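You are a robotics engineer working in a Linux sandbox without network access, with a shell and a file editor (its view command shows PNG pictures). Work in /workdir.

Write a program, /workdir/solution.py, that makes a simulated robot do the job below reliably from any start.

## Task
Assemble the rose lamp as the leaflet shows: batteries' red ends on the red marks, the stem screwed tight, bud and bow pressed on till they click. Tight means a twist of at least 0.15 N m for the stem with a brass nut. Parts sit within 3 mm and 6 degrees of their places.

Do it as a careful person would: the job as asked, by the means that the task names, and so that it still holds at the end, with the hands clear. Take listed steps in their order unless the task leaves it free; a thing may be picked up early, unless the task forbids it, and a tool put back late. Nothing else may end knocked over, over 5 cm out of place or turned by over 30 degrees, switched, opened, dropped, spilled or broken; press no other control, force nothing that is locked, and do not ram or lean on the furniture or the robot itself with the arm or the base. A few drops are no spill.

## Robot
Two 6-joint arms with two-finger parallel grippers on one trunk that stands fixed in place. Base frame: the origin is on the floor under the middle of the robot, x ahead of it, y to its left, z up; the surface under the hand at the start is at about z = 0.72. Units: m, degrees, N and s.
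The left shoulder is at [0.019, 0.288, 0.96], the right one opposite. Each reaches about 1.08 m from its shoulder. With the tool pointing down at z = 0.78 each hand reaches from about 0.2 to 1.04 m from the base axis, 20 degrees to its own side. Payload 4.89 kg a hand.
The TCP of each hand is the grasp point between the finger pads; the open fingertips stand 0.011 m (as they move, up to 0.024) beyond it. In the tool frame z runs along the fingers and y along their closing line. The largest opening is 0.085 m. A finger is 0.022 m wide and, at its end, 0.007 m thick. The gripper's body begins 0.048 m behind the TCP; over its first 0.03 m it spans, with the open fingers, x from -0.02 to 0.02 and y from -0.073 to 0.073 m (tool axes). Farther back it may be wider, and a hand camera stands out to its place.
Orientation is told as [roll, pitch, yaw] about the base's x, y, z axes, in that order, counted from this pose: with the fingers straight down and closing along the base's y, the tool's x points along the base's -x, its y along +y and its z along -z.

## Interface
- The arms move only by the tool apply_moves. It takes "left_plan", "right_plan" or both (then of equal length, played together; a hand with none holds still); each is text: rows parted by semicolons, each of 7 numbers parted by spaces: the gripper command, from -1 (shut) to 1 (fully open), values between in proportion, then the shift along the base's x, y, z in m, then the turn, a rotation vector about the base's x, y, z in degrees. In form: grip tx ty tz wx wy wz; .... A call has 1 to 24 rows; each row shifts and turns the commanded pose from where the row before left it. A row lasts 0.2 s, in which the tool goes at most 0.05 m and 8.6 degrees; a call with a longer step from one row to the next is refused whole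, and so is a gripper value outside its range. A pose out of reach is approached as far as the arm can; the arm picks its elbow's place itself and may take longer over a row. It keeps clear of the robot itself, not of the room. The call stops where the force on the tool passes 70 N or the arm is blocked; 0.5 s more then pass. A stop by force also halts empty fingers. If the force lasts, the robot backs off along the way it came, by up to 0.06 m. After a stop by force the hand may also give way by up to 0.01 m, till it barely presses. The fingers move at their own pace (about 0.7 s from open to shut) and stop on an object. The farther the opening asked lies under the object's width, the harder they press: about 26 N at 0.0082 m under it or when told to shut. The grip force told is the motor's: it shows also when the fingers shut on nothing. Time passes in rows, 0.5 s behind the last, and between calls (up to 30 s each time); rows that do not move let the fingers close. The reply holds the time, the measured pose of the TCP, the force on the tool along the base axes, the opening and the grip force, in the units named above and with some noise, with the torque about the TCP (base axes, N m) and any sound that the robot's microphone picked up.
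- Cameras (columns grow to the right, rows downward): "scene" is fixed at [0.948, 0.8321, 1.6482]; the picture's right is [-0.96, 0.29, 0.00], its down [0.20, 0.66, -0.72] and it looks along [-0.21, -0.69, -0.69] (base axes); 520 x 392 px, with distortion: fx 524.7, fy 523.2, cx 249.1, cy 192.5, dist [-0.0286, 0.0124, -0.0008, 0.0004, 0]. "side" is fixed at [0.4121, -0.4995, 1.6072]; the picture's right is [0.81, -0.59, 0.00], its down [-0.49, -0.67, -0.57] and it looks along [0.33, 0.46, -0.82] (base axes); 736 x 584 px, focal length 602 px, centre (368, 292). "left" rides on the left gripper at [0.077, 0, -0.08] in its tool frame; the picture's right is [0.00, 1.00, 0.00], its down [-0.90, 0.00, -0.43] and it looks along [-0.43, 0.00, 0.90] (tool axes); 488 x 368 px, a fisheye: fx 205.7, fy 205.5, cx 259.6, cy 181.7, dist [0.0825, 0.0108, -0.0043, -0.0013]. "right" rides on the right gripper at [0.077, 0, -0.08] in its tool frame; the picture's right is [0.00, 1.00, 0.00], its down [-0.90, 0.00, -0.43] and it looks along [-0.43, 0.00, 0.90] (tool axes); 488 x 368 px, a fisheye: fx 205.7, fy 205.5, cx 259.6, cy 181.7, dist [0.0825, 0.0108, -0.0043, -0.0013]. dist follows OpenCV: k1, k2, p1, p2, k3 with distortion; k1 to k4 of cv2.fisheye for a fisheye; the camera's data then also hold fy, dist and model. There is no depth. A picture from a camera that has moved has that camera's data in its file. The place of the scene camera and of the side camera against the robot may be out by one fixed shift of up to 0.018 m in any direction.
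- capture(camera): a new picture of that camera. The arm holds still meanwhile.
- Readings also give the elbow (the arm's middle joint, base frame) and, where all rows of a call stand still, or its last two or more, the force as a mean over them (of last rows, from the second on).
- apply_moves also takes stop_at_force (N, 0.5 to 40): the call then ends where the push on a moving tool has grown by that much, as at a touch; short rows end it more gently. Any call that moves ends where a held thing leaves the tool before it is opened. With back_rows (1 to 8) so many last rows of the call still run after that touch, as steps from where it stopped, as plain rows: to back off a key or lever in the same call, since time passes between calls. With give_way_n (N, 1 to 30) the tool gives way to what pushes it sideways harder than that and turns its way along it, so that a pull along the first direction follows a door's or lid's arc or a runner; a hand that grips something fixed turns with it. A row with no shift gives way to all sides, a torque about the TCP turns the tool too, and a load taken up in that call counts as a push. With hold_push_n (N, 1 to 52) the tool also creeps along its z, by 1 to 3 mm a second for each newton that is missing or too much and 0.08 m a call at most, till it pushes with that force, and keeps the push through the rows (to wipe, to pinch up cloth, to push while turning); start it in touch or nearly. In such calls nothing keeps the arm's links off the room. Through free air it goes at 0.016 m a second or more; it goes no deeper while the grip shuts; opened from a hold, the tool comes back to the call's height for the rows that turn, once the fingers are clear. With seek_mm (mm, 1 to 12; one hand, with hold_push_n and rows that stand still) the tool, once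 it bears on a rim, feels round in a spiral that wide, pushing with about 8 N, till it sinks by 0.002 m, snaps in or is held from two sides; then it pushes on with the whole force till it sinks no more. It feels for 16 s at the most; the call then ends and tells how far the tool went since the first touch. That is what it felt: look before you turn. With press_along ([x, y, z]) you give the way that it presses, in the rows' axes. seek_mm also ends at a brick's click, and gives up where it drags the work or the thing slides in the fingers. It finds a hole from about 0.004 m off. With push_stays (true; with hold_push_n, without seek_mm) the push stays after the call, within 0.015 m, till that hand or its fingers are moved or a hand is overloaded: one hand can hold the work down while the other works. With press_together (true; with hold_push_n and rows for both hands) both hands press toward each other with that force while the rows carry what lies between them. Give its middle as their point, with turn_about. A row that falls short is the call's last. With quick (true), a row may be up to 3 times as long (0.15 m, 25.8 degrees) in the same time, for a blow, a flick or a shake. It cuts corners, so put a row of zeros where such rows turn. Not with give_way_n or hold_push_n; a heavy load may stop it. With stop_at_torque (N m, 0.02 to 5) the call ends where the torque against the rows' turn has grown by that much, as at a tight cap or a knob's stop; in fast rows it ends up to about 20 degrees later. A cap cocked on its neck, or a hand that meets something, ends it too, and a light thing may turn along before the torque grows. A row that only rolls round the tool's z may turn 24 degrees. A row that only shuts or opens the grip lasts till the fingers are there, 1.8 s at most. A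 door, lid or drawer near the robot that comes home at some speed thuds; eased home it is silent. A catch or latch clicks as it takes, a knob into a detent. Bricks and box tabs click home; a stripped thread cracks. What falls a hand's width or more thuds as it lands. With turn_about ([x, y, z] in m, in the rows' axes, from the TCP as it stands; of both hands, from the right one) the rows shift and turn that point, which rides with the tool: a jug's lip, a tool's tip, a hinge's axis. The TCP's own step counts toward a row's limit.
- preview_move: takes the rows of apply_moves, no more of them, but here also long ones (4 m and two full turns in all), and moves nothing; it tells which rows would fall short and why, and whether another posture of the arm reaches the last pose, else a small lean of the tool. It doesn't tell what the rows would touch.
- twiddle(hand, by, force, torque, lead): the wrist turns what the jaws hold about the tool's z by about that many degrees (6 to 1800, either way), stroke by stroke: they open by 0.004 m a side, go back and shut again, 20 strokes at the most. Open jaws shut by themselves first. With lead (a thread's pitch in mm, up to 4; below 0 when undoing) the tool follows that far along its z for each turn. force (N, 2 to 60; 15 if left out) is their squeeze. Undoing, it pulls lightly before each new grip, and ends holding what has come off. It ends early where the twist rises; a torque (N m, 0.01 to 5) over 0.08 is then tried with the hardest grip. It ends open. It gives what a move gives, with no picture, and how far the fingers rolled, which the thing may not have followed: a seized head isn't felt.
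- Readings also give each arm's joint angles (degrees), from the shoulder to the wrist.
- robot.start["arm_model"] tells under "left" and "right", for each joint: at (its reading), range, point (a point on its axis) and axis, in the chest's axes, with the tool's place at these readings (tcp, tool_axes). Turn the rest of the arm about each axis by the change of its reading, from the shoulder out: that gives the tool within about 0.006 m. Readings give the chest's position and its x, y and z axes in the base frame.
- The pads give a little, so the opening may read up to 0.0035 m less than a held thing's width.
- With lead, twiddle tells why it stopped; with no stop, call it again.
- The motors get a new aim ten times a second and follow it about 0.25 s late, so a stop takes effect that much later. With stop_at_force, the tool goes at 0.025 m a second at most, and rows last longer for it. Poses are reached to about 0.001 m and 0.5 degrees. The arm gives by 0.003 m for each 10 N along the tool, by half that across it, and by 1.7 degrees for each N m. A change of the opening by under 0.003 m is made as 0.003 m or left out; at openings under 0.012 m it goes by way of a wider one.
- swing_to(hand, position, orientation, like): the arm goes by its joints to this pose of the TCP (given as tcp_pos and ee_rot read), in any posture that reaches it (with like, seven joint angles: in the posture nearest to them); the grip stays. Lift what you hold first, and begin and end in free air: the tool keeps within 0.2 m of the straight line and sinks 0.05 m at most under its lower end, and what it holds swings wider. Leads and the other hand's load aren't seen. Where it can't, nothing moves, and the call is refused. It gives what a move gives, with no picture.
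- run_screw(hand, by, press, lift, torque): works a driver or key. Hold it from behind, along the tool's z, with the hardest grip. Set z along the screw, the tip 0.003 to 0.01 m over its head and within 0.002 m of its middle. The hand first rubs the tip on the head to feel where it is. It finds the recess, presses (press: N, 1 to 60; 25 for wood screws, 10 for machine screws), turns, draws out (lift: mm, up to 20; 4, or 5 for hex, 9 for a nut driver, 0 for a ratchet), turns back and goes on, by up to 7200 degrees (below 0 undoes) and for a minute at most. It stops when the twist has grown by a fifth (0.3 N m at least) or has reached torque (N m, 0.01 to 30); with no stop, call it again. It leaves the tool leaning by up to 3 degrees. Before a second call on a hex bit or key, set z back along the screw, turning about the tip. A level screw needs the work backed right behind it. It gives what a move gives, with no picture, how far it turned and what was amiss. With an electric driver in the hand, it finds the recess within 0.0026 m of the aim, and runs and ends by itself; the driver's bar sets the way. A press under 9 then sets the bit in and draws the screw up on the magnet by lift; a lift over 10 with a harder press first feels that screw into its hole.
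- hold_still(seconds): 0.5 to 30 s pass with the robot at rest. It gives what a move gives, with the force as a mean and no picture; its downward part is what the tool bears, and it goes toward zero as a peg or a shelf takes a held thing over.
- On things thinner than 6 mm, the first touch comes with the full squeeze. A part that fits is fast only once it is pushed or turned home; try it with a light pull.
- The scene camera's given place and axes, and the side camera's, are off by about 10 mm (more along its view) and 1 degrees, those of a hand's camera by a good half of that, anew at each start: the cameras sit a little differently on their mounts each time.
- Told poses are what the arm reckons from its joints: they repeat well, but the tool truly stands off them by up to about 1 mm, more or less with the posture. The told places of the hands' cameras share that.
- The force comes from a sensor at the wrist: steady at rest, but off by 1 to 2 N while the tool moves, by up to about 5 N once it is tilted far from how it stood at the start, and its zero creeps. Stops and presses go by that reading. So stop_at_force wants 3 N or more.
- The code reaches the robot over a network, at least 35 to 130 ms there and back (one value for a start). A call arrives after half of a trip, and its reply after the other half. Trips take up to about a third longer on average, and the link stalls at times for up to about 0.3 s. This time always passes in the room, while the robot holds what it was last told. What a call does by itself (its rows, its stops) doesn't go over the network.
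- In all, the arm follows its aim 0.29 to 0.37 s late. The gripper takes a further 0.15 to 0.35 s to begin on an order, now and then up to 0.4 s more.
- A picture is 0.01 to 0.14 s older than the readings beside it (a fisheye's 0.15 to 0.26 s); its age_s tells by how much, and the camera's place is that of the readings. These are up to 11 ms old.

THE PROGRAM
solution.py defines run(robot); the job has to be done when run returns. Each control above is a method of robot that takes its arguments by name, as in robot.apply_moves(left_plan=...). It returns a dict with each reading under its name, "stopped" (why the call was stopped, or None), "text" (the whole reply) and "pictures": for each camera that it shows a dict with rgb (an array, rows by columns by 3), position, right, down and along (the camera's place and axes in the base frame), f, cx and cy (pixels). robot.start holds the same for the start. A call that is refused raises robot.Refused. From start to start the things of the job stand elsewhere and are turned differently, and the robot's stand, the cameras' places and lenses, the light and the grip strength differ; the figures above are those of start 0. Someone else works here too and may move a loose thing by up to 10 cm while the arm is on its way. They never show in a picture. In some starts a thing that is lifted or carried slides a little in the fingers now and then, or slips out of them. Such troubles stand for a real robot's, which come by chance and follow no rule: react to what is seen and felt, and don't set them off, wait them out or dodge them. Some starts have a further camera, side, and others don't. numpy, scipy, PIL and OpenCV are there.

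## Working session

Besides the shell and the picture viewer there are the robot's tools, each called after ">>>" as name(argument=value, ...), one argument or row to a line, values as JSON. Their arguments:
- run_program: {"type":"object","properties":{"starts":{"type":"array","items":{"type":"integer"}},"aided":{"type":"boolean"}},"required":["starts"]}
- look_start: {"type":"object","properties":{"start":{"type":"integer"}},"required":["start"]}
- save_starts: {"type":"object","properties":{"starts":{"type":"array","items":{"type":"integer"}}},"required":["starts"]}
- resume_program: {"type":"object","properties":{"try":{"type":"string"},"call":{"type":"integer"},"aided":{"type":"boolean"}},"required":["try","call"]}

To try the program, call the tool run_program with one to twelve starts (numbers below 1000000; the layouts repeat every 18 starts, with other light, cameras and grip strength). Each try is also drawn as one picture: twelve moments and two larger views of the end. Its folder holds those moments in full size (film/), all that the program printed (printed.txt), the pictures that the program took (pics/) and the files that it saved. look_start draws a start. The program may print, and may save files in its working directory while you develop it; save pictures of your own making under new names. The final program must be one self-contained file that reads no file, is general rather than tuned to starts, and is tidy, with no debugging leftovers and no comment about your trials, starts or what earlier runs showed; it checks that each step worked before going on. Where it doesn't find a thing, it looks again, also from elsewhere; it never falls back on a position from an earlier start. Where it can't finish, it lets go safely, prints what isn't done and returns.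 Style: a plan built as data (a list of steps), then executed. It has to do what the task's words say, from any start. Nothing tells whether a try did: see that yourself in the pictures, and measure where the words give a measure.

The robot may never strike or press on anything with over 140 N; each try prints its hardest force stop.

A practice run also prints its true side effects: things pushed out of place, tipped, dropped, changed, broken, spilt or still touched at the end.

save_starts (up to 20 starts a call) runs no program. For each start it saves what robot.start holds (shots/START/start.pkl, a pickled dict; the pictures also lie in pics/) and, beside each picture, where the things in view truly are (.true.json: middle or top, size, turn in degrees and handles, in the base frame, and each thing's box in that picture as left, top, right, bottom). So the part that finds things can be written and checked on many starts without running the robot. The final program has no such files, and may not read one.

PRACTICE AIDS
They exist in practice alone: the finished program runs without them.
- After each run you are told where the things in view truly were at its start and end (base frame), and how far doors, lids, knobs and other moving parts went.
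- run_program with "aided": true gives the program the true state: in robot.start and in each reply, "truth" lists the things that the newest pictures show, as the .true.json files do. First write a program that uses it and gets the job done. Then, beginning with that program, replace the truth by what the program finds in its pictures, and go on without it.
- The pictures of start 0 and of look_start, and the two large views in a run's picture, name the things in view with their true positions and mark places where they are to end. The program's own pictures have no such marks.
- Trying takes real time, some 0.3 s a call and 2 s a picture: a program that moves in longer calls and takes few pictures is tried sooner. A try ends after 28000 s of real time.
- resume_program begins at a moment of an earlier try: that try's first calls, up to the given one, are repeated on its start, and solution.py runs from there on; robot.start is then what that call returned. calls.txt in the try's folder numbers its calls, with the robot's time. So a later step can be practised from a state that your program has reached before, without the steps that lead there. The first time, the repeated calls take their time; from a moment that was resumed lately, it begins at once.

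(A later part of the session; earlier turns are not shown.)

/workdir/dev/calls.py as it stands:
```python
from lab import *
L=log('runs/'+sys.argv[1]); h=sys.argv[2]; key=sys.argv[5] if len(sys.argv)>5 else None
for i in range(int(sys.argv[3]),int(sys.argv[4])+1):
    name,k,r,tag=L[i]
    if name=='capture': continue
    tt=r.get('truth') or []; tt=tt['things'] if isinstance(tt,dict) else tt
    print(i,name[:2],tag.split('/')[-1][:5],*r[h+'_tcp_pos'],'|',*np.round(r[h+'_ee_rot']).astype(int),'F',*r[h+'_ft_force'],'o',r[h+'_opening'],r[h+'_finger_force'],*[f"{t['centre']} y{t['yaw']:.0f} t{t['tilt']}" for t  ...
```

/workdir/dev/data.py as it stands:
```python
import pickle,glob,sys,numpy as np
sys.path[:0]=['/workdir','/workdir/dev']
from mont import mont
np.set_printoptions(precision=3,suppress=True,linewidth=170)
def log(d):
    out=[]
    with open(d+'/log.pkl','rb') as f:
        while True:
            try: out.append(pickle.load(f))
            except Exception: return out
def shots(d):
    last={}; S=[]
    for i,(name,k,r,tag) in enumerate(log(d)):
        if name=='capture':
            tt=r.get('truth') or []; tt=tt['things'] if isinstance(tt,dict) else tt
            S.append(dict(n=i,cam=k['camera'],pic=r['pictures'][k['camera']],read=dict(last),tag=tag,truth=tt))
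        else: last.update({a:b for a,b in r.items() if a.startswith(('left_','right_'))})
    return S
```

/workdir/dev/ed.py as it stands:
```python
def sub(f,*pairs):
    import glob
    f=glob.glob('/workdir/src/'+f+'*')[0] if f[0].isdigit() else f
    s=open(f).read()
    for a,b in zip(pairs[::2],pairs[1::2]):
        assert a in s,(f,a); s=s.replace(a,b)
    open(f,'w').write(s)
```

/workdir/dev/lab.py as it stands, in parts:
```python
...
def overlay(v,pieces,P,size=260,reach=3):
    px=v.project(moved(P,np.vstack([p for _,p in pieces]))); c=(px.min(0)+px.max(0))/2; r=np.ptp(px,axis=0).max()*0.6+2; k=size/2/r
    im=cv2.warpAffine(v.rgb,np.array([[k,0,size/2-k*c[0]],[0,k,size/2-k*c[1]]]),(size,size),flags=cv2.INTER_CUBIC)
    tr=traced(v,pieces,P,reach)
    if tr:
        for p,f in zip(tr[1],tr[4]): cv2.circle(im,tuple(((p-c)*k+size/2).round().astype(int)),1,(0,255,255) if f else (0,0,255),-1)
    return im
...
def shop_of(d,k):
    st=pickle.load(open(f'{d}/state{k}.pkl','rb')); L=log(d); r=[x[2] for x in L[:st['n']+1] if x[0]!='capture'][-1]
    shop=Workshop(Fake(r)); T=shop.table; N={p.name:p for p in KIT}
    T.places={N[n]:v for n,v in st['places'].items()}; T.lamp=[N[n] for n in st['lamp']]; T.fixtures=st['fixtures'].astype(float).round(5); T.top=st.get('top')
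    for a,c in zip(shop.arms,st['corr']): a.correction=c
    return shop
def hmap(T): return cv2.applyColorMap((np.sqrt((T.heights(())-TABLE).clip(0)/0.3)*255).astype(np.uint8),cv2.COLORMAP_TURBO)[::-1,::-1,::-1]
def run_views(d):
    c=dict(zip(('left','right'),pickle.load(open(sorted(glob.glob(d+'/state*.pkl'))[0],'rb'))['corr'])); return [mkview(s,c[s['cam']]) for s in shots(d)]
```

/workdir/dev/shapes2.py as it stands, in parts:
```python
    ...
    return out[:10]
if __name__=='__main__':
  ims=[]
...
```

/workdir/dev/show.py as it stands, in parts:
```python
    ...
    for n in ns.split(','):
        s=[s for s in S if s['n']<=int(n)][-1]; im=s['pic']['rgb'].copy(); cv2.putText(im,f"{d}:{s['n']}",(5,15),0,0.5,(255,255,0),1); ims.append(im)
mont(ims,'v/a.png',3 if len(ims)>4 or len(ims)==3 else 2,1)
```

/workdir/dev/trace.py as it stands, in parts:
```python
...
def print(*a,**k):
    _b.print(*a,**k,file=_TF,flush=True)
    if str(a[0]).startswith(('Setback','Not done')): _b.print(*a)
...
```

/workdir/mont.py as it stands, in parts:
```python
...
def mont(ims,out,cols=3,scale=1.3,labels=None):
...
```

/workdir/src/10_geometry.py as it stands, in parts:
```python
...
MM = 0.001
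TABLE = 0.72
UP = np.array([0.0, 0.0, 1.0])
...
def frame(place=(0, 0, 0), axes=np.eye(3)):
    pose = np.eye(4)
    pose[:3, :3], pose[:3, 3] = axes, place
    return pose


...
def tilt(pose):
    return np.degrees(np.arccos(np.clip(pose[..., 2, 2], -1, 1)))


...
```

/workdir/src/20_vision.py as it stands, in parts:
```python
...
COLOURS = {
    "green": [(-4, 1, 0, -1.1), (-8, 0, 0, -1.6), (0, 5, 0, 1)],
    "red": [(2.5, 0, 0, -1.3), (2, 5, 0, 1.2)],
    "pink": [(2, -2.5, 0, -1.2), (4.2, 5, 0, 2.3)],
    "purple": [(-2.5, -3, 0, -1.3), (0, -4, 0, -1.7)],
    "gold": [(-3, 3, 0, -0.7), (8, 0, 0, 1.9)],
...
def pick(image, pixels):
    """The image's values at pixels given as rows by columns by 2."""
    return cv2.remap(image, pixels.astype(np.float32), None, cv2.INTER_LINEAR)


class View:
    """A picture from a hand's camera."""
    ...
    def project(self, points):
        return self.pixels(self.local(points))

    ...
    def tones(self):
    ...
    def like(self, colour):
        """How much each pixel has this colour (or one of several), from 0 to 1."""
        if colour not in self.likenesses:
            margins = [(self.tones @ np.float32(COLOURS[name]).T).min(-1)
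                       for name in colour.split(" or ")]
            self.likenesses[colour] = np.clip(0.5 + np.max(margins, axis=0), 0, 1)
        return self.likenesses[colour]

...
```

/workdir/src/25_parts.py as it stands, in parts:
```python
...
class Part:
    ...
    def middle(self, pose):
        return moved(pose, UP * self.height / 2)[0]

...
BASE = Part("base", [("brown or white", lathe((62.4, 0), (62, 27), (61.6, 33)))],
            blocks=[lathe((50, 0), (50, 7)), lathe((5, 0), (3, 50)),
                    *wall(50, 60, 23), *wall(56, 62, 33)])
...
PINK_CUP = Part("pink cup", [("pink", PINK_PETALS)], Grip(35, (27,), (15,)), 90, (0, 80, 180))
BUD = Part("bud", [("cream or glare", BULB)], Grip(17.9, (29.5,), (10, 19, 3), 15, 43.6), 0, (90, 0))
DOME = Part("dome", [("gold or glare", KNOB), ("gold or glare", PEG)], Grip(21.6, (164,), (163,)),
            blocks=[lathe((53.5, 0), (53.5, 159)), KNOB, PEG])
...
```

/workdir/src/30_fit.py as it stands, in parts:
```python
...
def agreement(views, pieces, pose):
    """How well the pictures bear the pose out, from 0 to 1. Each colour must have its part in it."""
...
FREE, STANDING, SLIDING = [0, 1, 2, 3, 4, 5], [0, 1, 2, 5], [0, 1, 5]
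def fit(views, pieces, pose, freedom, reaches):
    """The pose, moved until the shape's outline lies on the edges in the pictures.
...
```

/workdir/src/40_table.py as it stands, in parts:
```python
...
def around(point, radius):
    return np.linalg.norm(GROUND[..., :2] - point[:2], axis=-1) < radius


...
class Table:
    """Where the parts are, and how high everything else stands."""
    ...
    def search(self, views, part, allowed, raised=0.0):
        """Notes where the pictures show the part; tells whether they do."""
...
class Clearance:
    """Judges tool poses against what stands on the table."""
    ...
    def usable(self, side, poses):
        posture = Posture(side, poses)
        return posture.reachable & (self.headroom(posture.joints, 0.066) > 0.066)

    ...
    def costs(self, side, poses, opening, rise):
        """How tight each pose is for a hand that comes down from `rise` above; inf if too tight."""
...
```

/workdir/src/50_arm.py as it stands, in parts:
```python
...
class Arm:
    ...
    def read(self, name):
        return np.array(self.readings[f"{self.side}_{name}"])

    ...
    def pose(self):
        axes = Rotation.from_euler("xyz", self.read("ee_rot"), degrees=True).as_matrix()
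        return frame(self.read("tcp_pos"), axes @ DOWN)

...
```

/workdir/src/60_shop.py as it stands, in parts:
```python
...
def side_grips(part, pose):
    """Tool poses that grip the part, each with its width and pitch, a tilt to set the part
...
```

```bash
cd /workdir && export OMP_NUM_THREADS=1 && ./py - <<'E'
from lab import *
ims=[]
for d,k,ns in (('038_start4',10,(858,895)),('038_start11',10,(790,792)),('038_start8',10,(886,918)),('038_start7',7,(566,620))):
    shop=shop_of('runs/'+d,k); 
    ims.append(cv2.resize(np.ascontiguousarray(hmap(shop.table)),(488,368)))
    S=shots('runs/'+d)
    for n in ns:
        s=[s for s in S if s['n']<=n][-1]; im=s['pic']['rgb'].copy(); cv2.putText(im,f"{d}:{s['n']}",(5,15),0,0.5,(255,255,0),1); ims.append(im)
mont(ims,'v/a.png',3,1)
E
```

```text
(no output)
```

View /workdir/v/a.png

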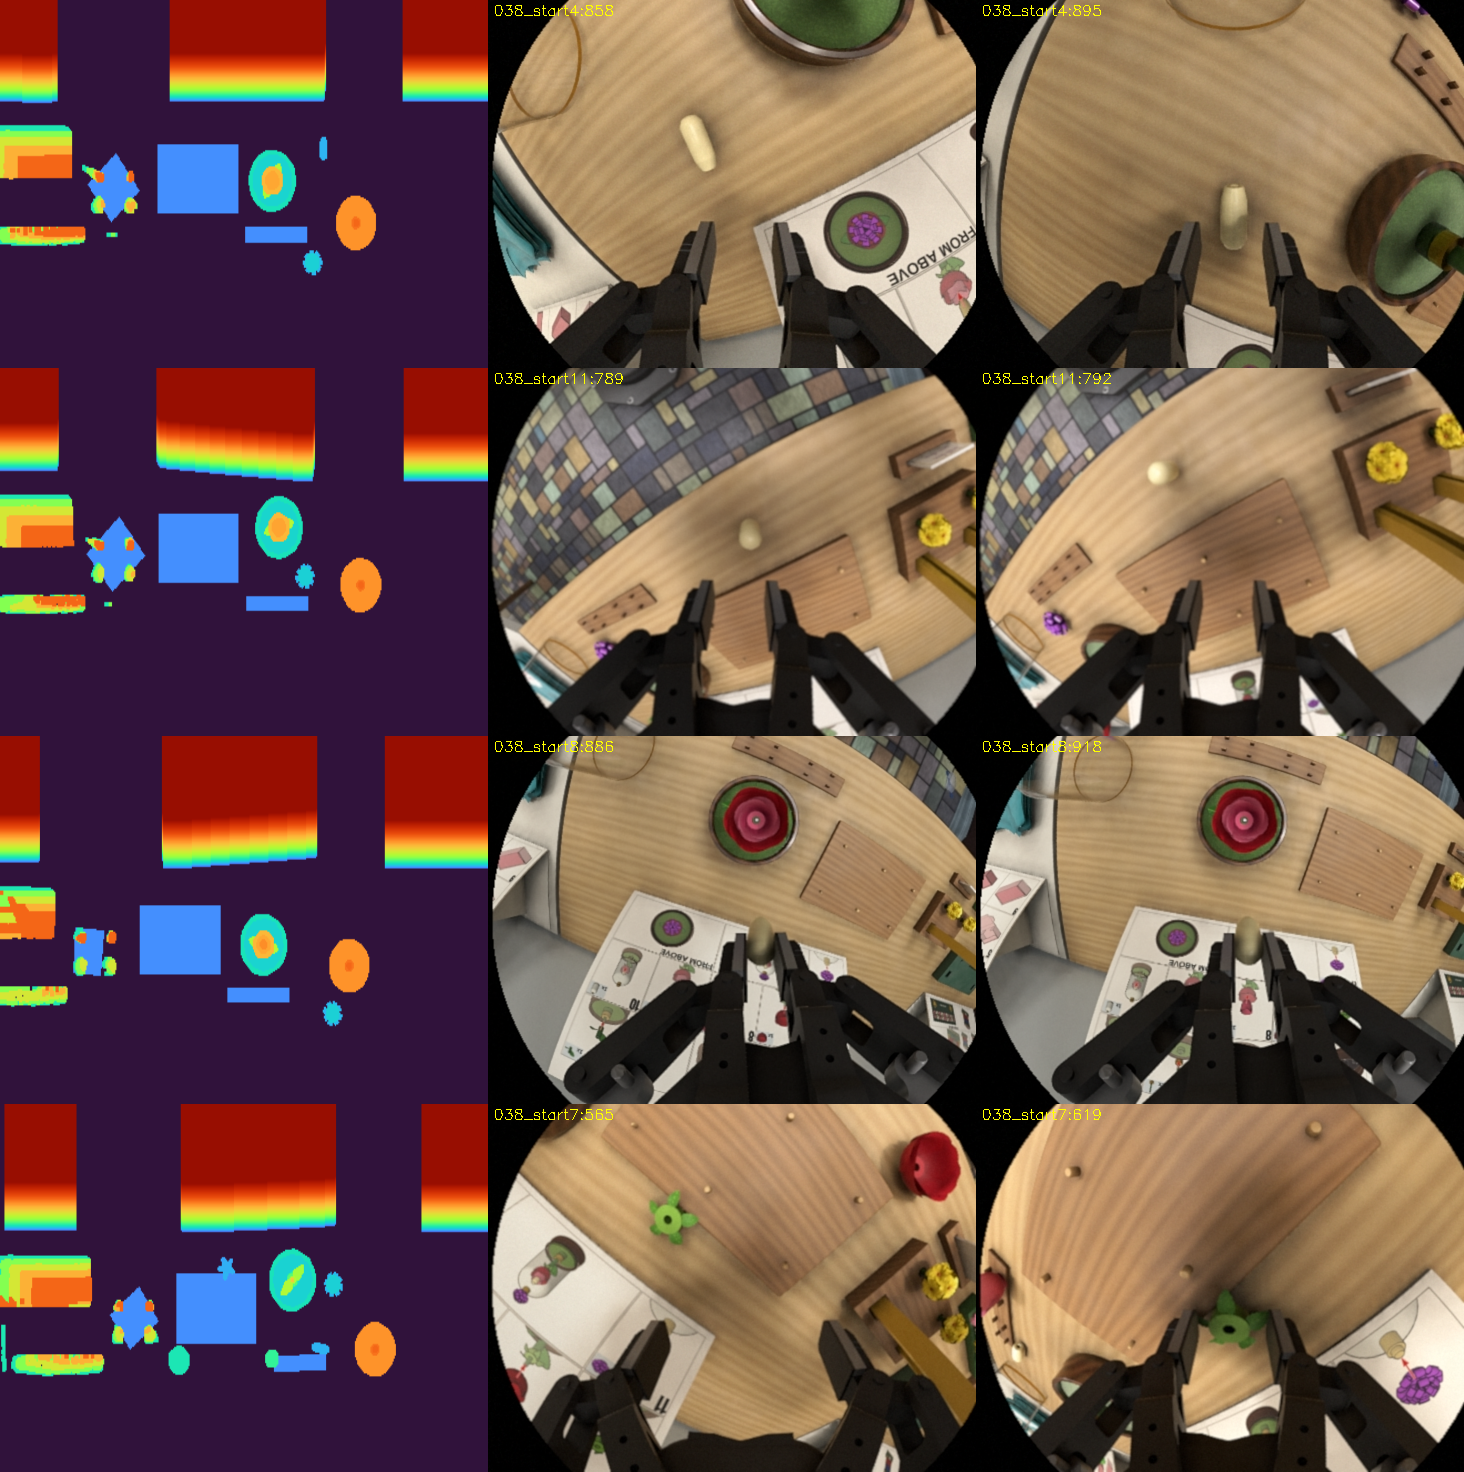

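```bash
cd /workdir && export OMP_NUM_THREADS=1 && cat > dev/budset.py <<'E'
from lab import *
out=[]
for d in sorted(glob.glob('runs/038_*')):
    for v in run_views(d):
        t=[t for t in v.s['truth'] if 'bud' in t['name']]
        if not t: continue
        t=t[0]
        dist=np.linalg.norm(v.pose[:3,3]-t['centre'])
        if dist<0.33 and pick(v.clear,v.project(np.array(t['centre']))[None,None])>0.5 or dist<0.15:
            out.append((d,v.s['n'],v.s['tag'],t,v.picture,v.tool,v.opening,np.linalg.inv(View(v.picture,v.tool,v.opening,np.eye(4)).pose)@v.pose))
pickle.dump(out,open('dev/budset.pkl','wb'))
print(len(out),out[0][3])
import collections
print(collections.Counter((o[0][-8:],o[2].split('/')[-1],o[3]['tilt']>45) for o in out))
E
./py dev/budset.py
```

```text
375 {'name': 'cream light bud', 'centre': [0.631, -0.274, 0.729], 'size': [0.018, 0.018, 0.044], 'yaw': 118.0, 'tilt': 90, 'foot_top_z': [0.716, 0.742]}
Counter({('8_start4', 'locate', True): 78, ('8_start4', 'take', True): 46, ('8_start8', 'locate', False): 40, ('_start11', 'locate', True): 24, ('_start11', 'locate', False): 21, ('8_start8', 'locate', True): 21, ('8_start0', 'locate', True): 20, ('8_start4', 'sight', True): 18, ('8_start8', 'take', True): 15, ('_start11', 'take', True): 14, ('8_start0', 'take', True): 12, ('8_start7', 'locate', True): 11, ('8_start8', 'take', False): 11, ('8_start8', 'sight', False): 10, ('8_start0', 'locate', False): 7, ('8_start0', 'sight', False): 7, ('8_start7', 'take', True): 6, ('8_start7', 'sight', True): 5, ('8_start0', 'take', False): 4, ('8_start0', 'sight', True): 3, ('8_start8', 'sight', True): 2})
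```

```bash
cd /workdir && export OMP_NUM_THREADS=1 && cat > dev/t_bud.py <<'E'
from lab import *
B=pickle.load(open('dev/budset.pkl','rb'))
def V(o):
    v=View(*o[4:]); v.o=o; return v
def crop(v,im,c,size=130,r=None):
    p=v.project(np.array(c)); r=r or 0.032/np.linalg.norm(v.pose[:3,3]-c)*205; k=size/2/r
    return cv2.warpAffine(im,np.array([[k,0,size/2-k*p[0]],[0,k,size/2-k*p[1]]]),(size,size),flags=cv2.INTER_LINEAR)
def grey(a): return np.dstack([np.uint8(np.clip(a,0,1)*255)]*3)
if __name__=='__main__':
    sel=[o for o in B if o[3]['tilt']<45 and 'locate' in o[2]][::4]+[o for o in B if o[3]['tilt']<45 and 'locate' not in o[2]][::2]+[o for o in B if o[0].endswith('start4') and o[1] in range(880,915) and 'take' in o[2]]
    ims=[]
    for o in sel:
        v=V(o); c=o[3]['centre']
        im=crop(v,v.rgb,c); cv2.putText(im,f"{o[0][14:]}:{o[1]}",(2,12),0,0.4,(255,255,0),1)
        ims+=[im,crop(v,grey(0.5-v.tones[...,0]*3),c),crop(v,grey(0.5-v.tones[...,1]*3),c),crop(v,grey(v.like('cream or glare')),c)]
    mont(ims,'v/a.png',12,1)
E
./py dev/t_bud.py
```

```text
(no output)
```

View /workdir/v/a.png

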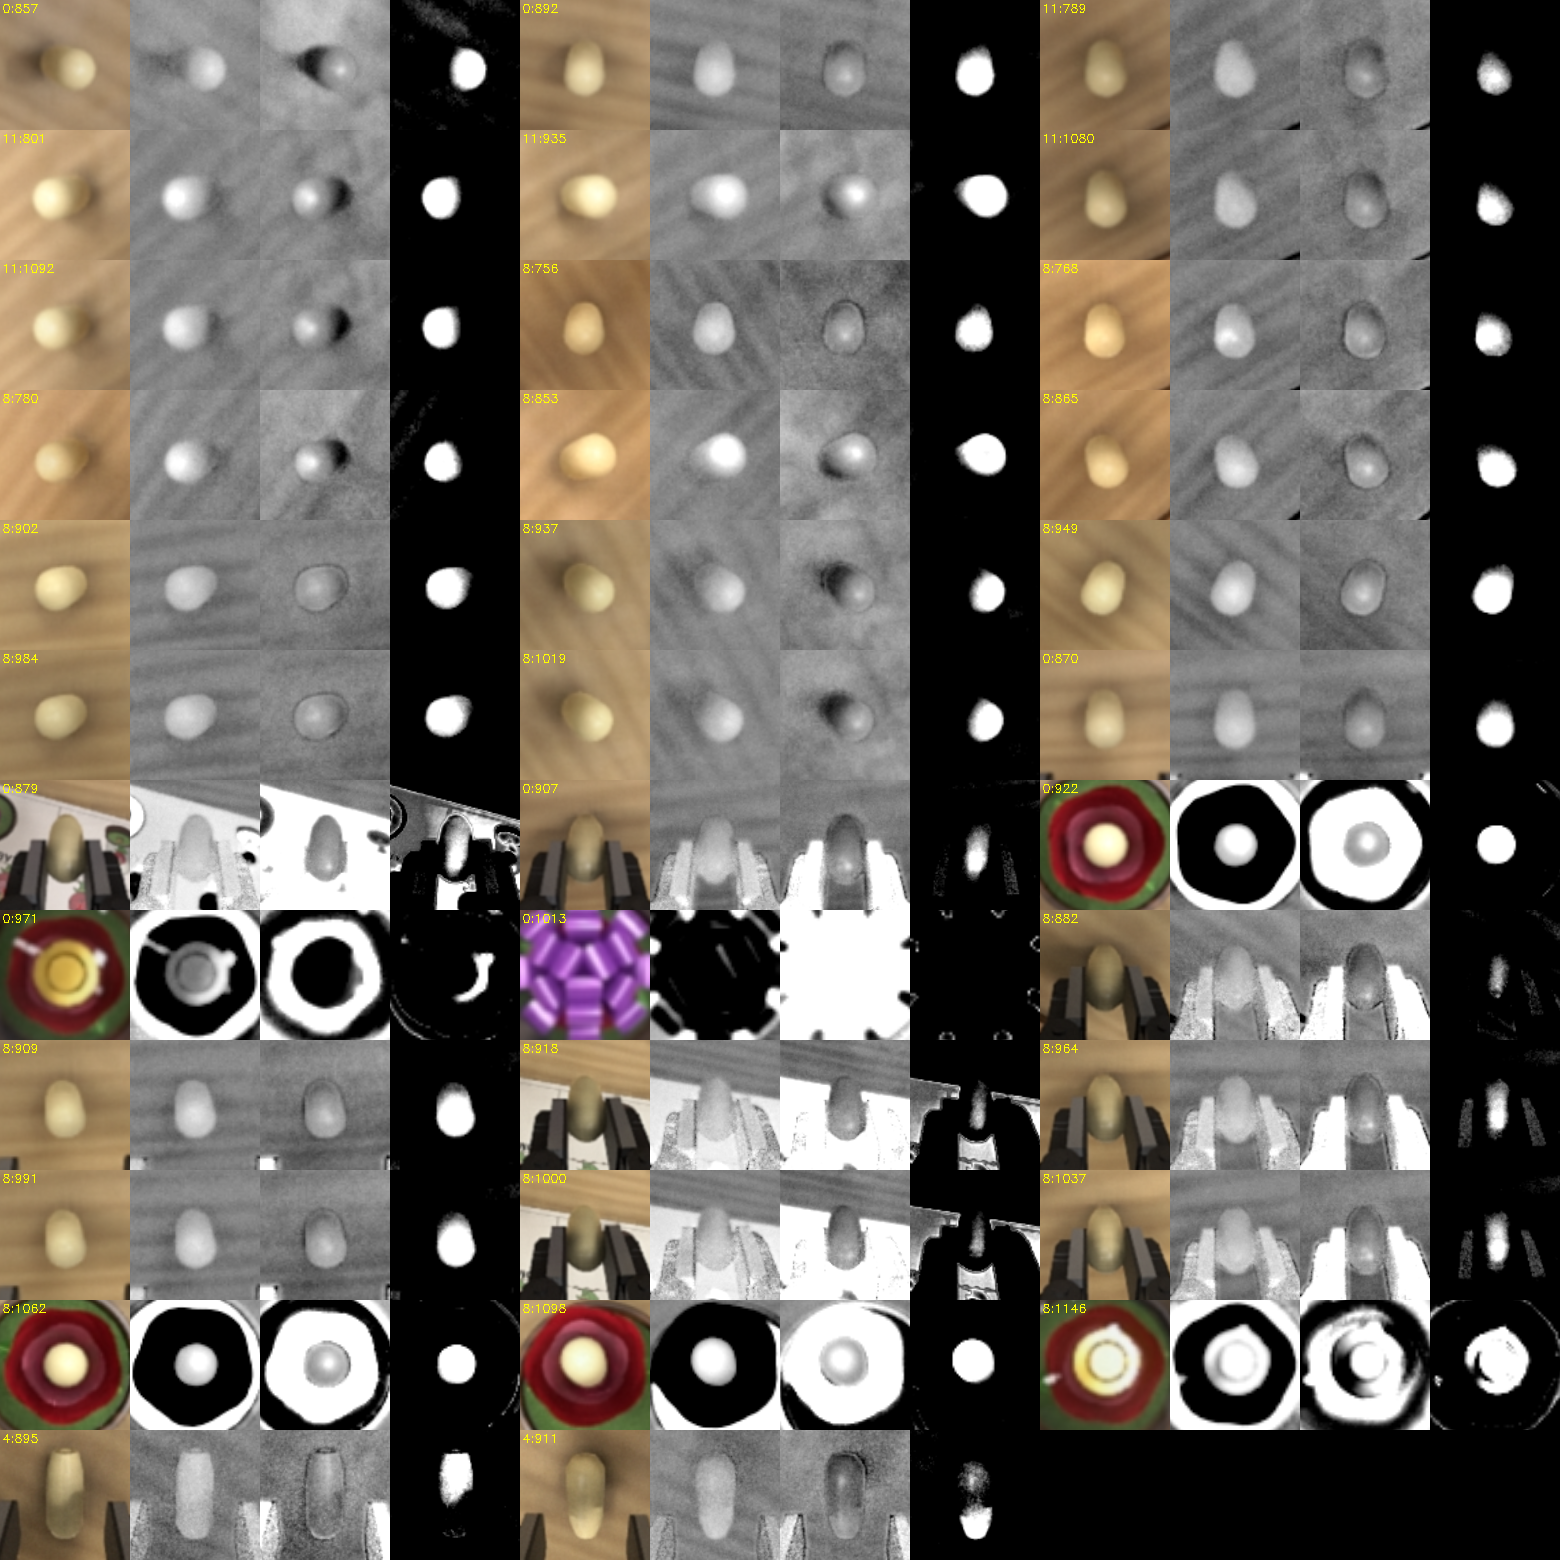

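```bash
cd /workdir && export OMP_NUM_THREADS=1 && ./py - <<'E'
from ed import sub
sub('30','''        marks = np.interp(np.arange(0, way[-1], max(0.006, way[-1] / 150)), way, range(len(way)))
''','''        spots = np.arange(0, 0.999 * way[-1], max(0.006, way[-1] / 150))
        marks = np.interp(spots, way, range(len(way)))
''')
E
cat > dev/t_bud2.py <<'E'
from t_bud import *
import lab
C={'old':COLOURS['cream'],
 'a':[(-20,0,0,-1),(0,8,1,1.6),(8,0,0,2.1),(0,-8,0,1.2)],
 'b':[(-20,3,0.7,-0.9),(0,8,1,1.6),(8,0,0,2.1),(0,-8,0,1.5)],
 'c':[(-16,3,1,-0.8),(0,8,1.5,1.9),(8,0,0,2.1),(0,-8,0,1.5)],
 'd':[(-22,6,0.7,-0.9),(0,8,1,1.6),(8,0,0,2.1),(0,-8,0,1.8)],
}
Vs=[V(o) for o in B if 'survey' not in o[2]]
# triples of locate views
T=[]
for i in range(len(Vs)-2):
    t=Vs[i:i+3]
    if all('locate' in v.o[2] for v in t) and t[2].o[1]-t[0].o[1]<=8 and t[0].o[0]==t[2].o[0] and all(np.linalg.norm(v.pose[:2,3]-v.o[3]['centre'][:2])<0.13 for v in t) and (not T or T[-1][2].o[1]<t[0].o[1] or T[-1][0].o[0]!=t[0].o[0]): T.append(t)
T=[t for i,t in enumerate(T) if not t[0].o[0].endswith('t4') or i%3==0]
print(len(T))
for name,c in C.items():
    COLOURS['cream']=c
    for v in Vs: v.likenesses={}
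    print(name)
    for up in (1,0):
        E=[];A=[]
        for t in T:
            tr=t[0].o[3]
            if (tr['tilt']<45)!=up: continue
            tb=Table(); tb.fixtures[:]=TABLE
            if not tb.search(t,BUD,around(np.array(tr['centre']),0.03)): print('  miss',t[0].o[:2]); continue
            P=tb.places[BUD]; E.append([*(BUD.middle(P)-tr['centre'])/MM,tilt(P)-tr['tilt']]); A.append(np.median([agreement([v],BUD.pieces,P) for v in t]))
        E=np.array(E); print('  up' if up else '  lying',len(E),'rms',np.sqrt((E**2).mean(0)),'max',abs(E).max(0),'agr',np.percentile(A,[0,20,50]))
    H=[]
    for v in Vs:
        tr=v.o[3]
        if tr['tilt']<10 and 0.016<v.opening<0.019:
            P=frame(v.tool[:3,3]*[1,1,0]+UP*(tr['centre'][2]-0.0218)); Q=fit([v],BUD.pieces,P,SLIDING,(8,5,3,3)); H.append([*((Q-P)[:3,3]@v.tool[:3,:2]/MM),agreement([v],BUD.pieces,Q)])
    print(np.array(H).T.round(1))
E
./py dev/t_bud2.py
```

```text
39
old
  miss ('runs/038_start11', 795)
  miss ('runs/038_start11', 935)
  miss ('runs/038_start11', 1086)
  miss ('runs/038_start11', 1157)
  miss ('runs/038_start8', 774)
  up 17 rms [0.519 0.959 0.216 2.485] max [ 0.983  2.568  0.395 10.245] agr [0.367 0.415 0.439]
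  lying 17 rms [0.662 1.008 0.404 2.701] max [1.795 2.055 1.372 8.417] agr [0.496 0.505 0.567]
[[ 5.5  6.4  6.1  1.6  0.  -7.6  5.   0.1  5.3 -2.   5.6  4.5  5.5  0.6]
 [-3.1  4.2 -2.4  4.9  0.  -4.4  3.6 -4.5 -0.9 -0.6 -1.5 -0.3 -1.7 -2.9]
 [ 0.3  0.3  0.2  0.2  0.   0.1  0.2  0.1  0.1  0.   0.2  0.   0.2  0. ]]
a
  miss ('runs/038_start11', 795)
  up 21 rms [0.547 1.105 0.217 3.204] max [ 0.984  3.789  0.431 14.684] agr [0.422 0.464 0.501]
  lying 17 rms [0.611 0.992 0.284 1.235] max [1.494 2.029 0.382 3.044] agr [0.564 0.644 0.688]
[[-0.5  0.8  0.9  1.8  0.5  0.4 -0.1  0.8 -0.3 -0.3 -0.6  0.1 -0.1  0.5]
 [ 0.3  0.2  0.   0.1  0.2 -0.1  0.  -0.3  0.  -0.1 -0.2 -0.4 -0.2 -0.4]
 [ 0.3  0.3  0.3  0.4  0.2  0.3  0.5  0.4  0.4  0.4  0.4  0.4  0.5  0.3]]
b
  up 22 rms [0.494 0.721 0.2   0.   ] max [0.981 1.405 0.2   0.   ] agr [0.38  0.467 0.536]
  lying 17 rms [0.607 0.985 0.291 1.097] max [1.493 1.999 0.398 2.68 ] agr [0.595 0.667 0.7  ]
[[-0.4  0.8  0.   1.8  0.7  0.6 -0.1  0.9 -0.5 -0.1 -0.8  0.1 -0.3  0.3]
 [ 0.5  0.2  1.1  0.1  0.2  0.   0.2 -0.3  0.3 -0.3  0.2 -0.3  0.  -0.6]
 [ 0.3  0.3  0.3  0.4  0.3  0.4  0.7  0.4  0.6  0.4  0.6  0.4  0.6  0.4]]
c
  up 22 rms [0.495 0.719 0.2   0.   ] max [0.992 1.387 0.2   0.   ] agr [0.376 0.466 0.529]
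  lying 17 rms [0.61  0.994 0.301 1.011] max [1.516 2.039 0.412 2.255] agr [0.593 0.644 0.685]
[[-1.  -8.5 -0.1  6.3  0.6  6.8  0.   3.3 -0.4  2.3 -0.7  4.6 -0.2  1.7]
 [ 1.5  0.4  1.4 -2.8  0.5 -4.1  0.3 -2.7  0.5 -2.5  0.3 -3.6  0.2 -3.2]
 [ 0.2  0.2  0.3  0.2  0.3  0.2  0.6  0.2  0.6  0.1  0.5  0.3  0.6  0.2]]
d
  up 22 rms [0.491 0.731 0.2   0.   ] max [0.986 1.459 0.2   0.   ] agr [0.401 0.499 0.596]
  lying 17 rms [0.598 0.973 0.3   0.953] max [1.449 1.977 0.387 2.299] agr [0.59  0.676 0.715]
[[-0.8  0.8  0.2  1.5  0.5  0.3  0.1  0.9 -0.5 -0.4 -0.8  0.1 -0.2  0.1]
 [ 0.3  0.3  1.   0.1  0.2  0.3  0.2 -0.2  0.3  0.3  0.2 -0.2  0.1 -0.4]
 [ 0.3  0.3  0.4  0.4  0.3  0.4  0.7  0.4  0.6  0.5  0.6  0.5  0.6  0.5]]
```

```bash
cd /workdir && export OMP_NUM_THREADS=1 && ./py - <<'E'
import re
s=open('dev/t_bud2.py').read()
s=re.sub(r"C=\{.*?\n\}","""C={
 'e':[(-24,9,0.7,-0.9),(0,8,1,1.6),(8,0,0,2.1),(0,-8,0,2.4)],
 'f':[(-22,8,0.5,-0.9),(0,10,1,1.8),(8,0,0,2.1)],
 'g':[(-22,11,0.5,-0.9),(0,8,1,1.6),(8,0,0,2.1),(0,-8,0,2.4)],
}""",s,flags=re.S)
open('dev/t_bud2.py','w').write(s)
E
./py dev/t_bud2.py; cat dev/t_plan.py
```

```text
39
e
  up 22 rms [0.483 0.732 0.2   0.   ] max [0.952 1.456 0.2   0.   ] agr [0.469 0.538 0.629]
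  lying 17 rms [0.592 0.965 0.301 0.902] max [1.413 1.961 0.388 1.864] agr [0.573 0.675 0.713]
[[-0.5 -0.3  0.4  0.8 -0.2  0.2  0.2  0.6 -0.5 -0.3 -0.8  0.1 -0.1  0. ]
 [ 0.5  0.4  0.7  0.5  0.8  0.5  0.2  0.4  0.3  0.5  0.1  0.1  0.1 -0.3]
 [ 0.5  0.4  0.6  0.5  0.5  0.5  0.7  0.6  0.6  0.6  0.6  0.6  0.6  0.5]]
f
  up 22 rms [0.482 0.731 0.2   0.   ] max [0.961 1.448 0.2   0.   ] agr [0.447 0.537 0.633]
  lying 17 rms [0.587 0.964 0.295 0.902] max [1.386 1.958 0.383 1.947] agr [0.584 0.694 0.724]
[[-0.5 -0.3  0.4  0.8 -0.2  0.   0.1  0.6 -0.5 -0.4 -0.8 -0.  -0.2 -0. ]
 [ 0.5  0.5  0.8  0.6  0.8  0.6  0.2  0.2  0.3  0.4  0.2  0.1  0.1 -0.3]
 [ 0.5  0.5  0.4  0.6  0.4  0.5  0.7  0.5  0.6  0.6  0.6  0.6  0.6  0.6]]
g
  up 22 rms [0.483 0.737 0.2   0.   ] max [0.973 1.485 0.2   0.   ] agr [0.552 0.604 0.651]
  lying 17 rms [0.583 0.965 0.305 0.887] max [1.373 1.973 0.374 1.743] agr [0.585 0.7   0.723]
[[-0.4 -0.2  0.5  0.9 -0.3  0.   0.2  0.6 -0.4 -0.3 -0.7  0.1 -0.1 -0. ]
 [ 0.5  0.3  0.6  0.3  0.8  0.8  0.1  0.5  0.2  0.5  0.1  0.2  0.1 -0.3]
 [ 0.7  0.6  0.6  0.6  0.5  0.5  0.6  0.6  0.6  0.7  0.6  0.7  0.6  0.6]]
from lab import *
TN={'base':'lamp base','first battery':'battery','second battery':'battery','stem':'brass','red cup':'red petal','pink cup':'pink petal','leaf sleeve':'sleeve'}
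for d in DIRS[int(sys.argv[1])::2]:
    t0=time.time(); L=log(d); shop=Workshop(Fake(L[0][2])); T=shop.table; f='/tmp/T'+d[-2:]; out=[]; N={p.name:p for p in KIT}
    if len(sys.argv)>2:
        A=views_of(d); V=[v for v in A if v.s['tag']=='survey']
        for part in KIT: T.search(V,part,np.ones(GROUND.shape[:2],bool))
        T.chart(V)
        for part in KIT:
            key=TN.get(part.name,part.name); TT=[t for v in V for t in v.s['truth'] if key in t['name']]
            if part not in T.places: out.append(f'!!{part.name} none'); continue
            c=part.middle(T.places[part]); t=min(TT,key=lambda t:np.linalg.norm(t['centre'][:2]-c[:2])); e=np.linalg.norm(t['centre']-c)/MM
            if e>5: out.append(f'!!{part.name} e={e:.1f}')
        pickle.dump(({p.name:v for p,v in T.places.items()},T.fixtures,T.top),open(f,'wb'))
    pl,T.fixtures,T.top=pickle.load(open(f,'rb')); T.places={N[n]:v for n,v in pl.items()}
    T.places[BASE]=frame(T.places[BASE][:3,3])@spun(90)
    for st in PLAN[1:]:
        if isinstance(st,Tighten) or st.part not in T.places: continue
        try:
            g=shop.choose_grasp(st); c=Clearance(T,[st.part]).costs(g.arm.side,g.pose[None],g.opening,g.rise)[0]
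            if c>0.9 or g.opening-g.width<0.007 or g.width!=st.part.grip.width*MM: out.append(f"{st.part.name}:{'D' if g.direct else 'R%.0f'%g.lean}/t{180-tilt(g.pose):.0f}/w{g.width/MM:.0f}+{(g.opening-g.width)/MM:.0f}/c{c:.1f}")
        except Setback as e: out.append(f'!!{e}')
        T.places[st.part]=st.home(T); T.lamp.append(st.part)
    print(d[-2:],round(time.time()-t0),*out,flush=True)
```

```bash
cd /workdir && export OMP_NUM_THREADS=1 && ./py - <<'E'
from ed import sub
sub('20','"cream": [(-12, 0, 2, -1), (0, 8, 0, 1.8), (8, 0, 0, 2.1), (0, -8, 0, 0.7)]','"cream": [(-22, 11, 0.5, -0.9), (0, 8, 1, 1.6), (8, 0, 0, 2.1), (0, -8, 0, 2.4)]')
E
(./py dev/t_plan.py 0 f > /tmp/p0 2>&1; ./py dev/t_plan.py 1 f > /tmp/p1 2>&1) &
./py - <<'E'
from lab import *
d='runs/038_start4'; shop=shop_of(d,9); T=shop.table; A=run_views(d); ims=[]
for n in (830,858,888,951,979,1007):
    V=[v for v in A if v.s['n']<=n][-3:]
    T.search(V,BUD,around(np.array([0.9,-0.22]),0.04)); P=T.places[BUD]
    G=list(side_grips(BUD,P)); tools,w,sl,le,tr,co=map(np.array,zip(*G)); c=Clearance(T,[BUD]).costs('right',tools,0.034,0.03)
    print(n,P[:3,2].round(2),[t['yaw'] for t in V[0].s['truth'] if 'bud' in t['name']],'lean0',(le==0).sum(),np.isfinite(c[le==0]).sum(),(co+c)[le==0].min(),(co+c).min(),'usable',Clearance(T,[BUD]).usable('right',tools[le==0]).sum())
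    ims+=[overlay(v,BUD.pieces,P,200) for v in V]
mont(ims,'v/a.png',6,1)
print(T.places[DOME][:3,3],T.places[BASE][:3,3])
E
wait; cat /tmp/p0 /tmp/p1
```

```text
830 [-0.62 -0.78 -0.03] [-39.0] lean0 180 0 inf 4.863664380101606 usable 0
858 [-0.98  0.19  0.01] [-101.0] lean0 216 0 inf 4.734105921410086 usable 0
888 [ 0.86  0.5  -0.06] [120.0] lean0 162 0 inf 5.144498121580455 usable 0
951 [-1.    0.06  0.01] [-93.0] lean0 216 0 inf 4.73000158291241 usable 0
979 [-1.    0.08  0.01] [-94.0] lean0 216 0 inf 4.752680220063118 usable 0
1007 [-0.99  0.13  0.01] [-97.0] lean0 216 0 inf 4.750073098214054 usable 0
[ 0.744 -0.305  0.72 ] [ 0.83  -0.078  0.72 ]
18 23 !!leaf sleeve none
21 20
20 21
23 19 first battery:R0/t10/w50+16/c0.0
25 20 bud:R90/t0/w44+16/c0.2
30 20 !!dome none first battery:R0/t20/w50+16/c0.3
19 18 !!dome none
27 18 !!leaf sleeve e=6.2 first battery:R0/t10/w50+16/c0.2
22 23 !!dome none first battery:D/t0/w14+4/c0.6
24 21 pink cup:D/t0/w35+16/c3.1 bud:R89/t1/w18+4/c3.1
26 21
34 21
```

View /workdir/v/a.png

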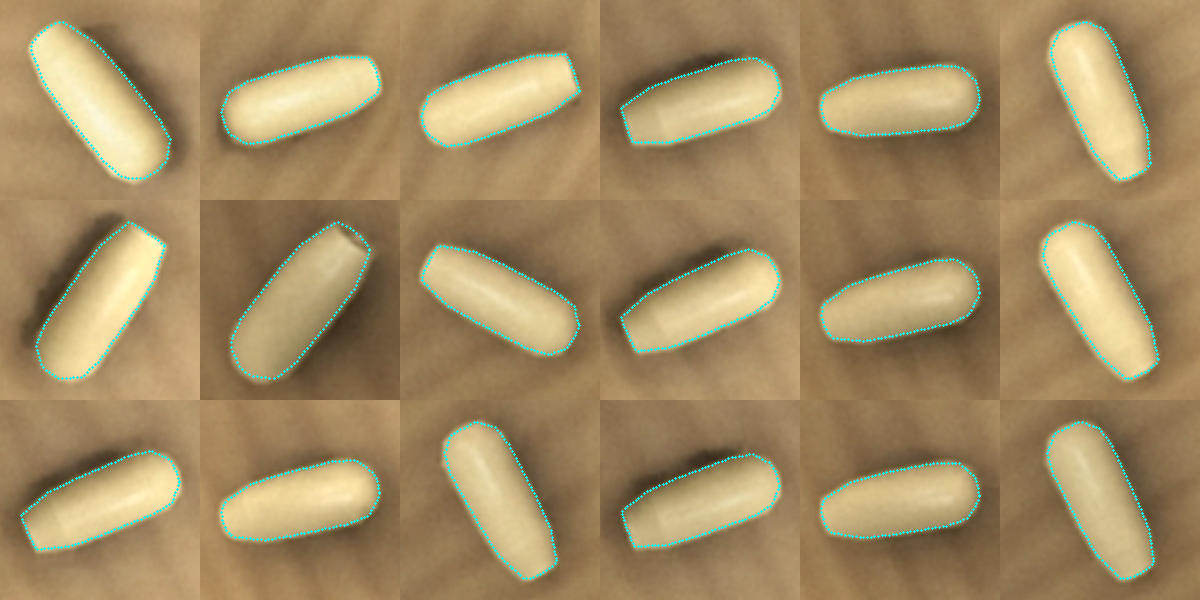

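```bash
cd /workdir && export OMP_NUM_THREADS=1 && grep -h "survey missing" runs/03[678]*/trace.txt | awk '{$1="";print}' | sort | uniq -c; for d in runs/03[5678]*; do grep -A4 "locate calyx" $d/trace.txt | grep "took\|drift" | sed 's/.*drift/drift/' | tr '\n' ' '; done; echo; ./py dev/calls.py 038_start7 left 574 577 calyx;  ./py dev/calls.py 038_start7 left 615 620 calyx; ./py dev/calls.py 038_start7 left 638 642 calyx; ./py dev/calls.py 038_start7 left 659 663 calyx; ./py - <<'E'
from t_bud import *
A=run_views('runs/038_start7'); ims=[]
for v in A:
    if 560<v.s['n']<700 and ('take' in v.s['tag'] or v.s['n']<569):
        c=[t['centre'] for t in v.s['truth'] if 'calyx' in t['name']][0]
        im=crop(v,v.rgb,c,260,r=0.05/np.linalg.norm(v.pose[:3,3]-c)*205); cv2.putText(im,str(v.s['n']),(2,12),0,0.4,(255,255,0),1); ims.append(im)
mont(ims,'v/a.png',6,1)
E
```

```text
      1  survey missing ['bud']
     24  survey missing []
    489 took 0.0459 seen-hold [ 0.3 -1.2  0. ]     519 took 0.0459 seen-hold [-0.6  0.1  0. ] drift [-0.1  0.2  0. ]      540 took 0.046 seen-hold [ 0.5  0.4 -0. ] drift [-0.3 -0.2  0. ]      513 took 0.046 seen-hold [ 0.3  0.7 -0. ]     544 took 0.046 seen-hold [0.2 0.3 0. ] drift [0.2 0.1 0. ]      569 took 0.0459 seen-hold [-0.6 -0.3 -0. ]     603 took 0.0459 seen-hold [-0.1 -0.4 -0. ] drift [ 0.5 -0.2 -0. ]      575 took 0.0459 seen-hold [-2.4 -0.3  1.4]     605 took 0.0459 seen-hold [ 0.4 -0.8 -0. ] drift [-0.1  0.1  0. ]      521 took 0.046 seen-hold [-1.1 -0.3  0. ] drift [-0.6 -0.1 -0. ]      611 took 0.0461 seen-hold [-0.5  0.7  0. ] drift [-1.1 -0.5 -0. ]      649 took 0.0461 seen-hold [-0.3 -1.   0. ] drift [-0.5 -0.4 -0. ]      541 took 0.046 seen-hold [-0.4 -0.2 -0. ] drift [-0.   0.2  0. ]  
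574 ho take 0.866 0.0579 0.7773 | 8 -7 57 F -0.7 -1.5 -1.3 o 0.0623 0.1 [0.864, 0.063, 0.729] y130 t7
576 ap feel 0.8659 0.0588 0.7497 | 8 -7 57 F -0.3 -1.4 -0.8 o 0.0623 0.1 [0.864, 0.063, 0.729] y130 t7
577 ap take 0.8654 0.0578 0.78 | 8 -7 57 F -0.7 -1.5 -1.2 o 0.0623 0.1 [0.864, 0.063, 0.729] y130 t7
616 ap feel 0.8659 0.0633 0.7484 | -5 -3 -49 F -0.4 -1.4 -0.3 o 0.0623 0.0 [0.864, 0.063, 0.729] y130 t7
617 ap take 0.866 0.063 0.754 | -5 -4 -49 F -2.1 -0.3 10.1 o 0.042 32.7 [0.864, 0.06, 0.731] y135 t5
618 ho take 0.8661 0.063 0.754 | -5 -4 -49 F -1.6 -0.5 9.8 o 0.042 32.3 [0.864, 0.06, 0.731] y135 t5
620 ap take 0.8654 0.0631 0.7683 | -5 -4 -49 F -0.5 -1.5 -1.0 o 0.0 17.3 [0.863, 0.059, 0.729] y144 t7
638 ap feel 0.8611 0.0616 0.7477 | -5 -4 -35 F -0.8 -2.0 -0.3 o 0.0619 0.0 [0.863, 0.059, 0.729] y144 t7
639 ap take 0.8614 0.0611 0.753 | -6 -4 -35 F -1.7 -0.1 7.6 o 0.0423 33.3 [0.864, 0.056, 0.731] y149 t6
640 ho take 0.8615 0.0611 0.7531 | -6 -4 -35 F -1.2 -0.4 7.4 o 0.0423 32.5 [0.864, 0.056, 0.731] y149 t6
642 ap take 0.8613 0.0612 0.7676 | -5 -4 -35 F -0.1 -1.5 -0.5 o 0.0028 2.0 [0.863, 0.052, 0.729] y158 t7
660 ap feel 0.8652 0.0544 0.7459 | -8 -8 -57 F 0.1 -1.0 0.0 o 0.0616 0.1 [0.863, 0.052, 0.729] y158 t7
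661 ap take 0.866 0.0542 0.7542 | -7 -8 -57 F -4.1 -1.3 12.8 o 0.0308 32.5 [0.866, 0.048, 0.732] y167 t26
662 ap take 0.8661 0.0542 0.7538 | -7 -8 -57 F 0.0 -1.2 -0.3 o 0.0623 0.1 [0.863, 0.046, 0.729] y173 t6
663 ap take 0.865 0.0548 0.7759 | -8 -8 -57 F -0.8 -1.5 -1.0 o 0.0623 0.1 [0.863, 0.046, 0.729] y173 t6grep: runs/035_start1/trace.txt: No such file or directory
```

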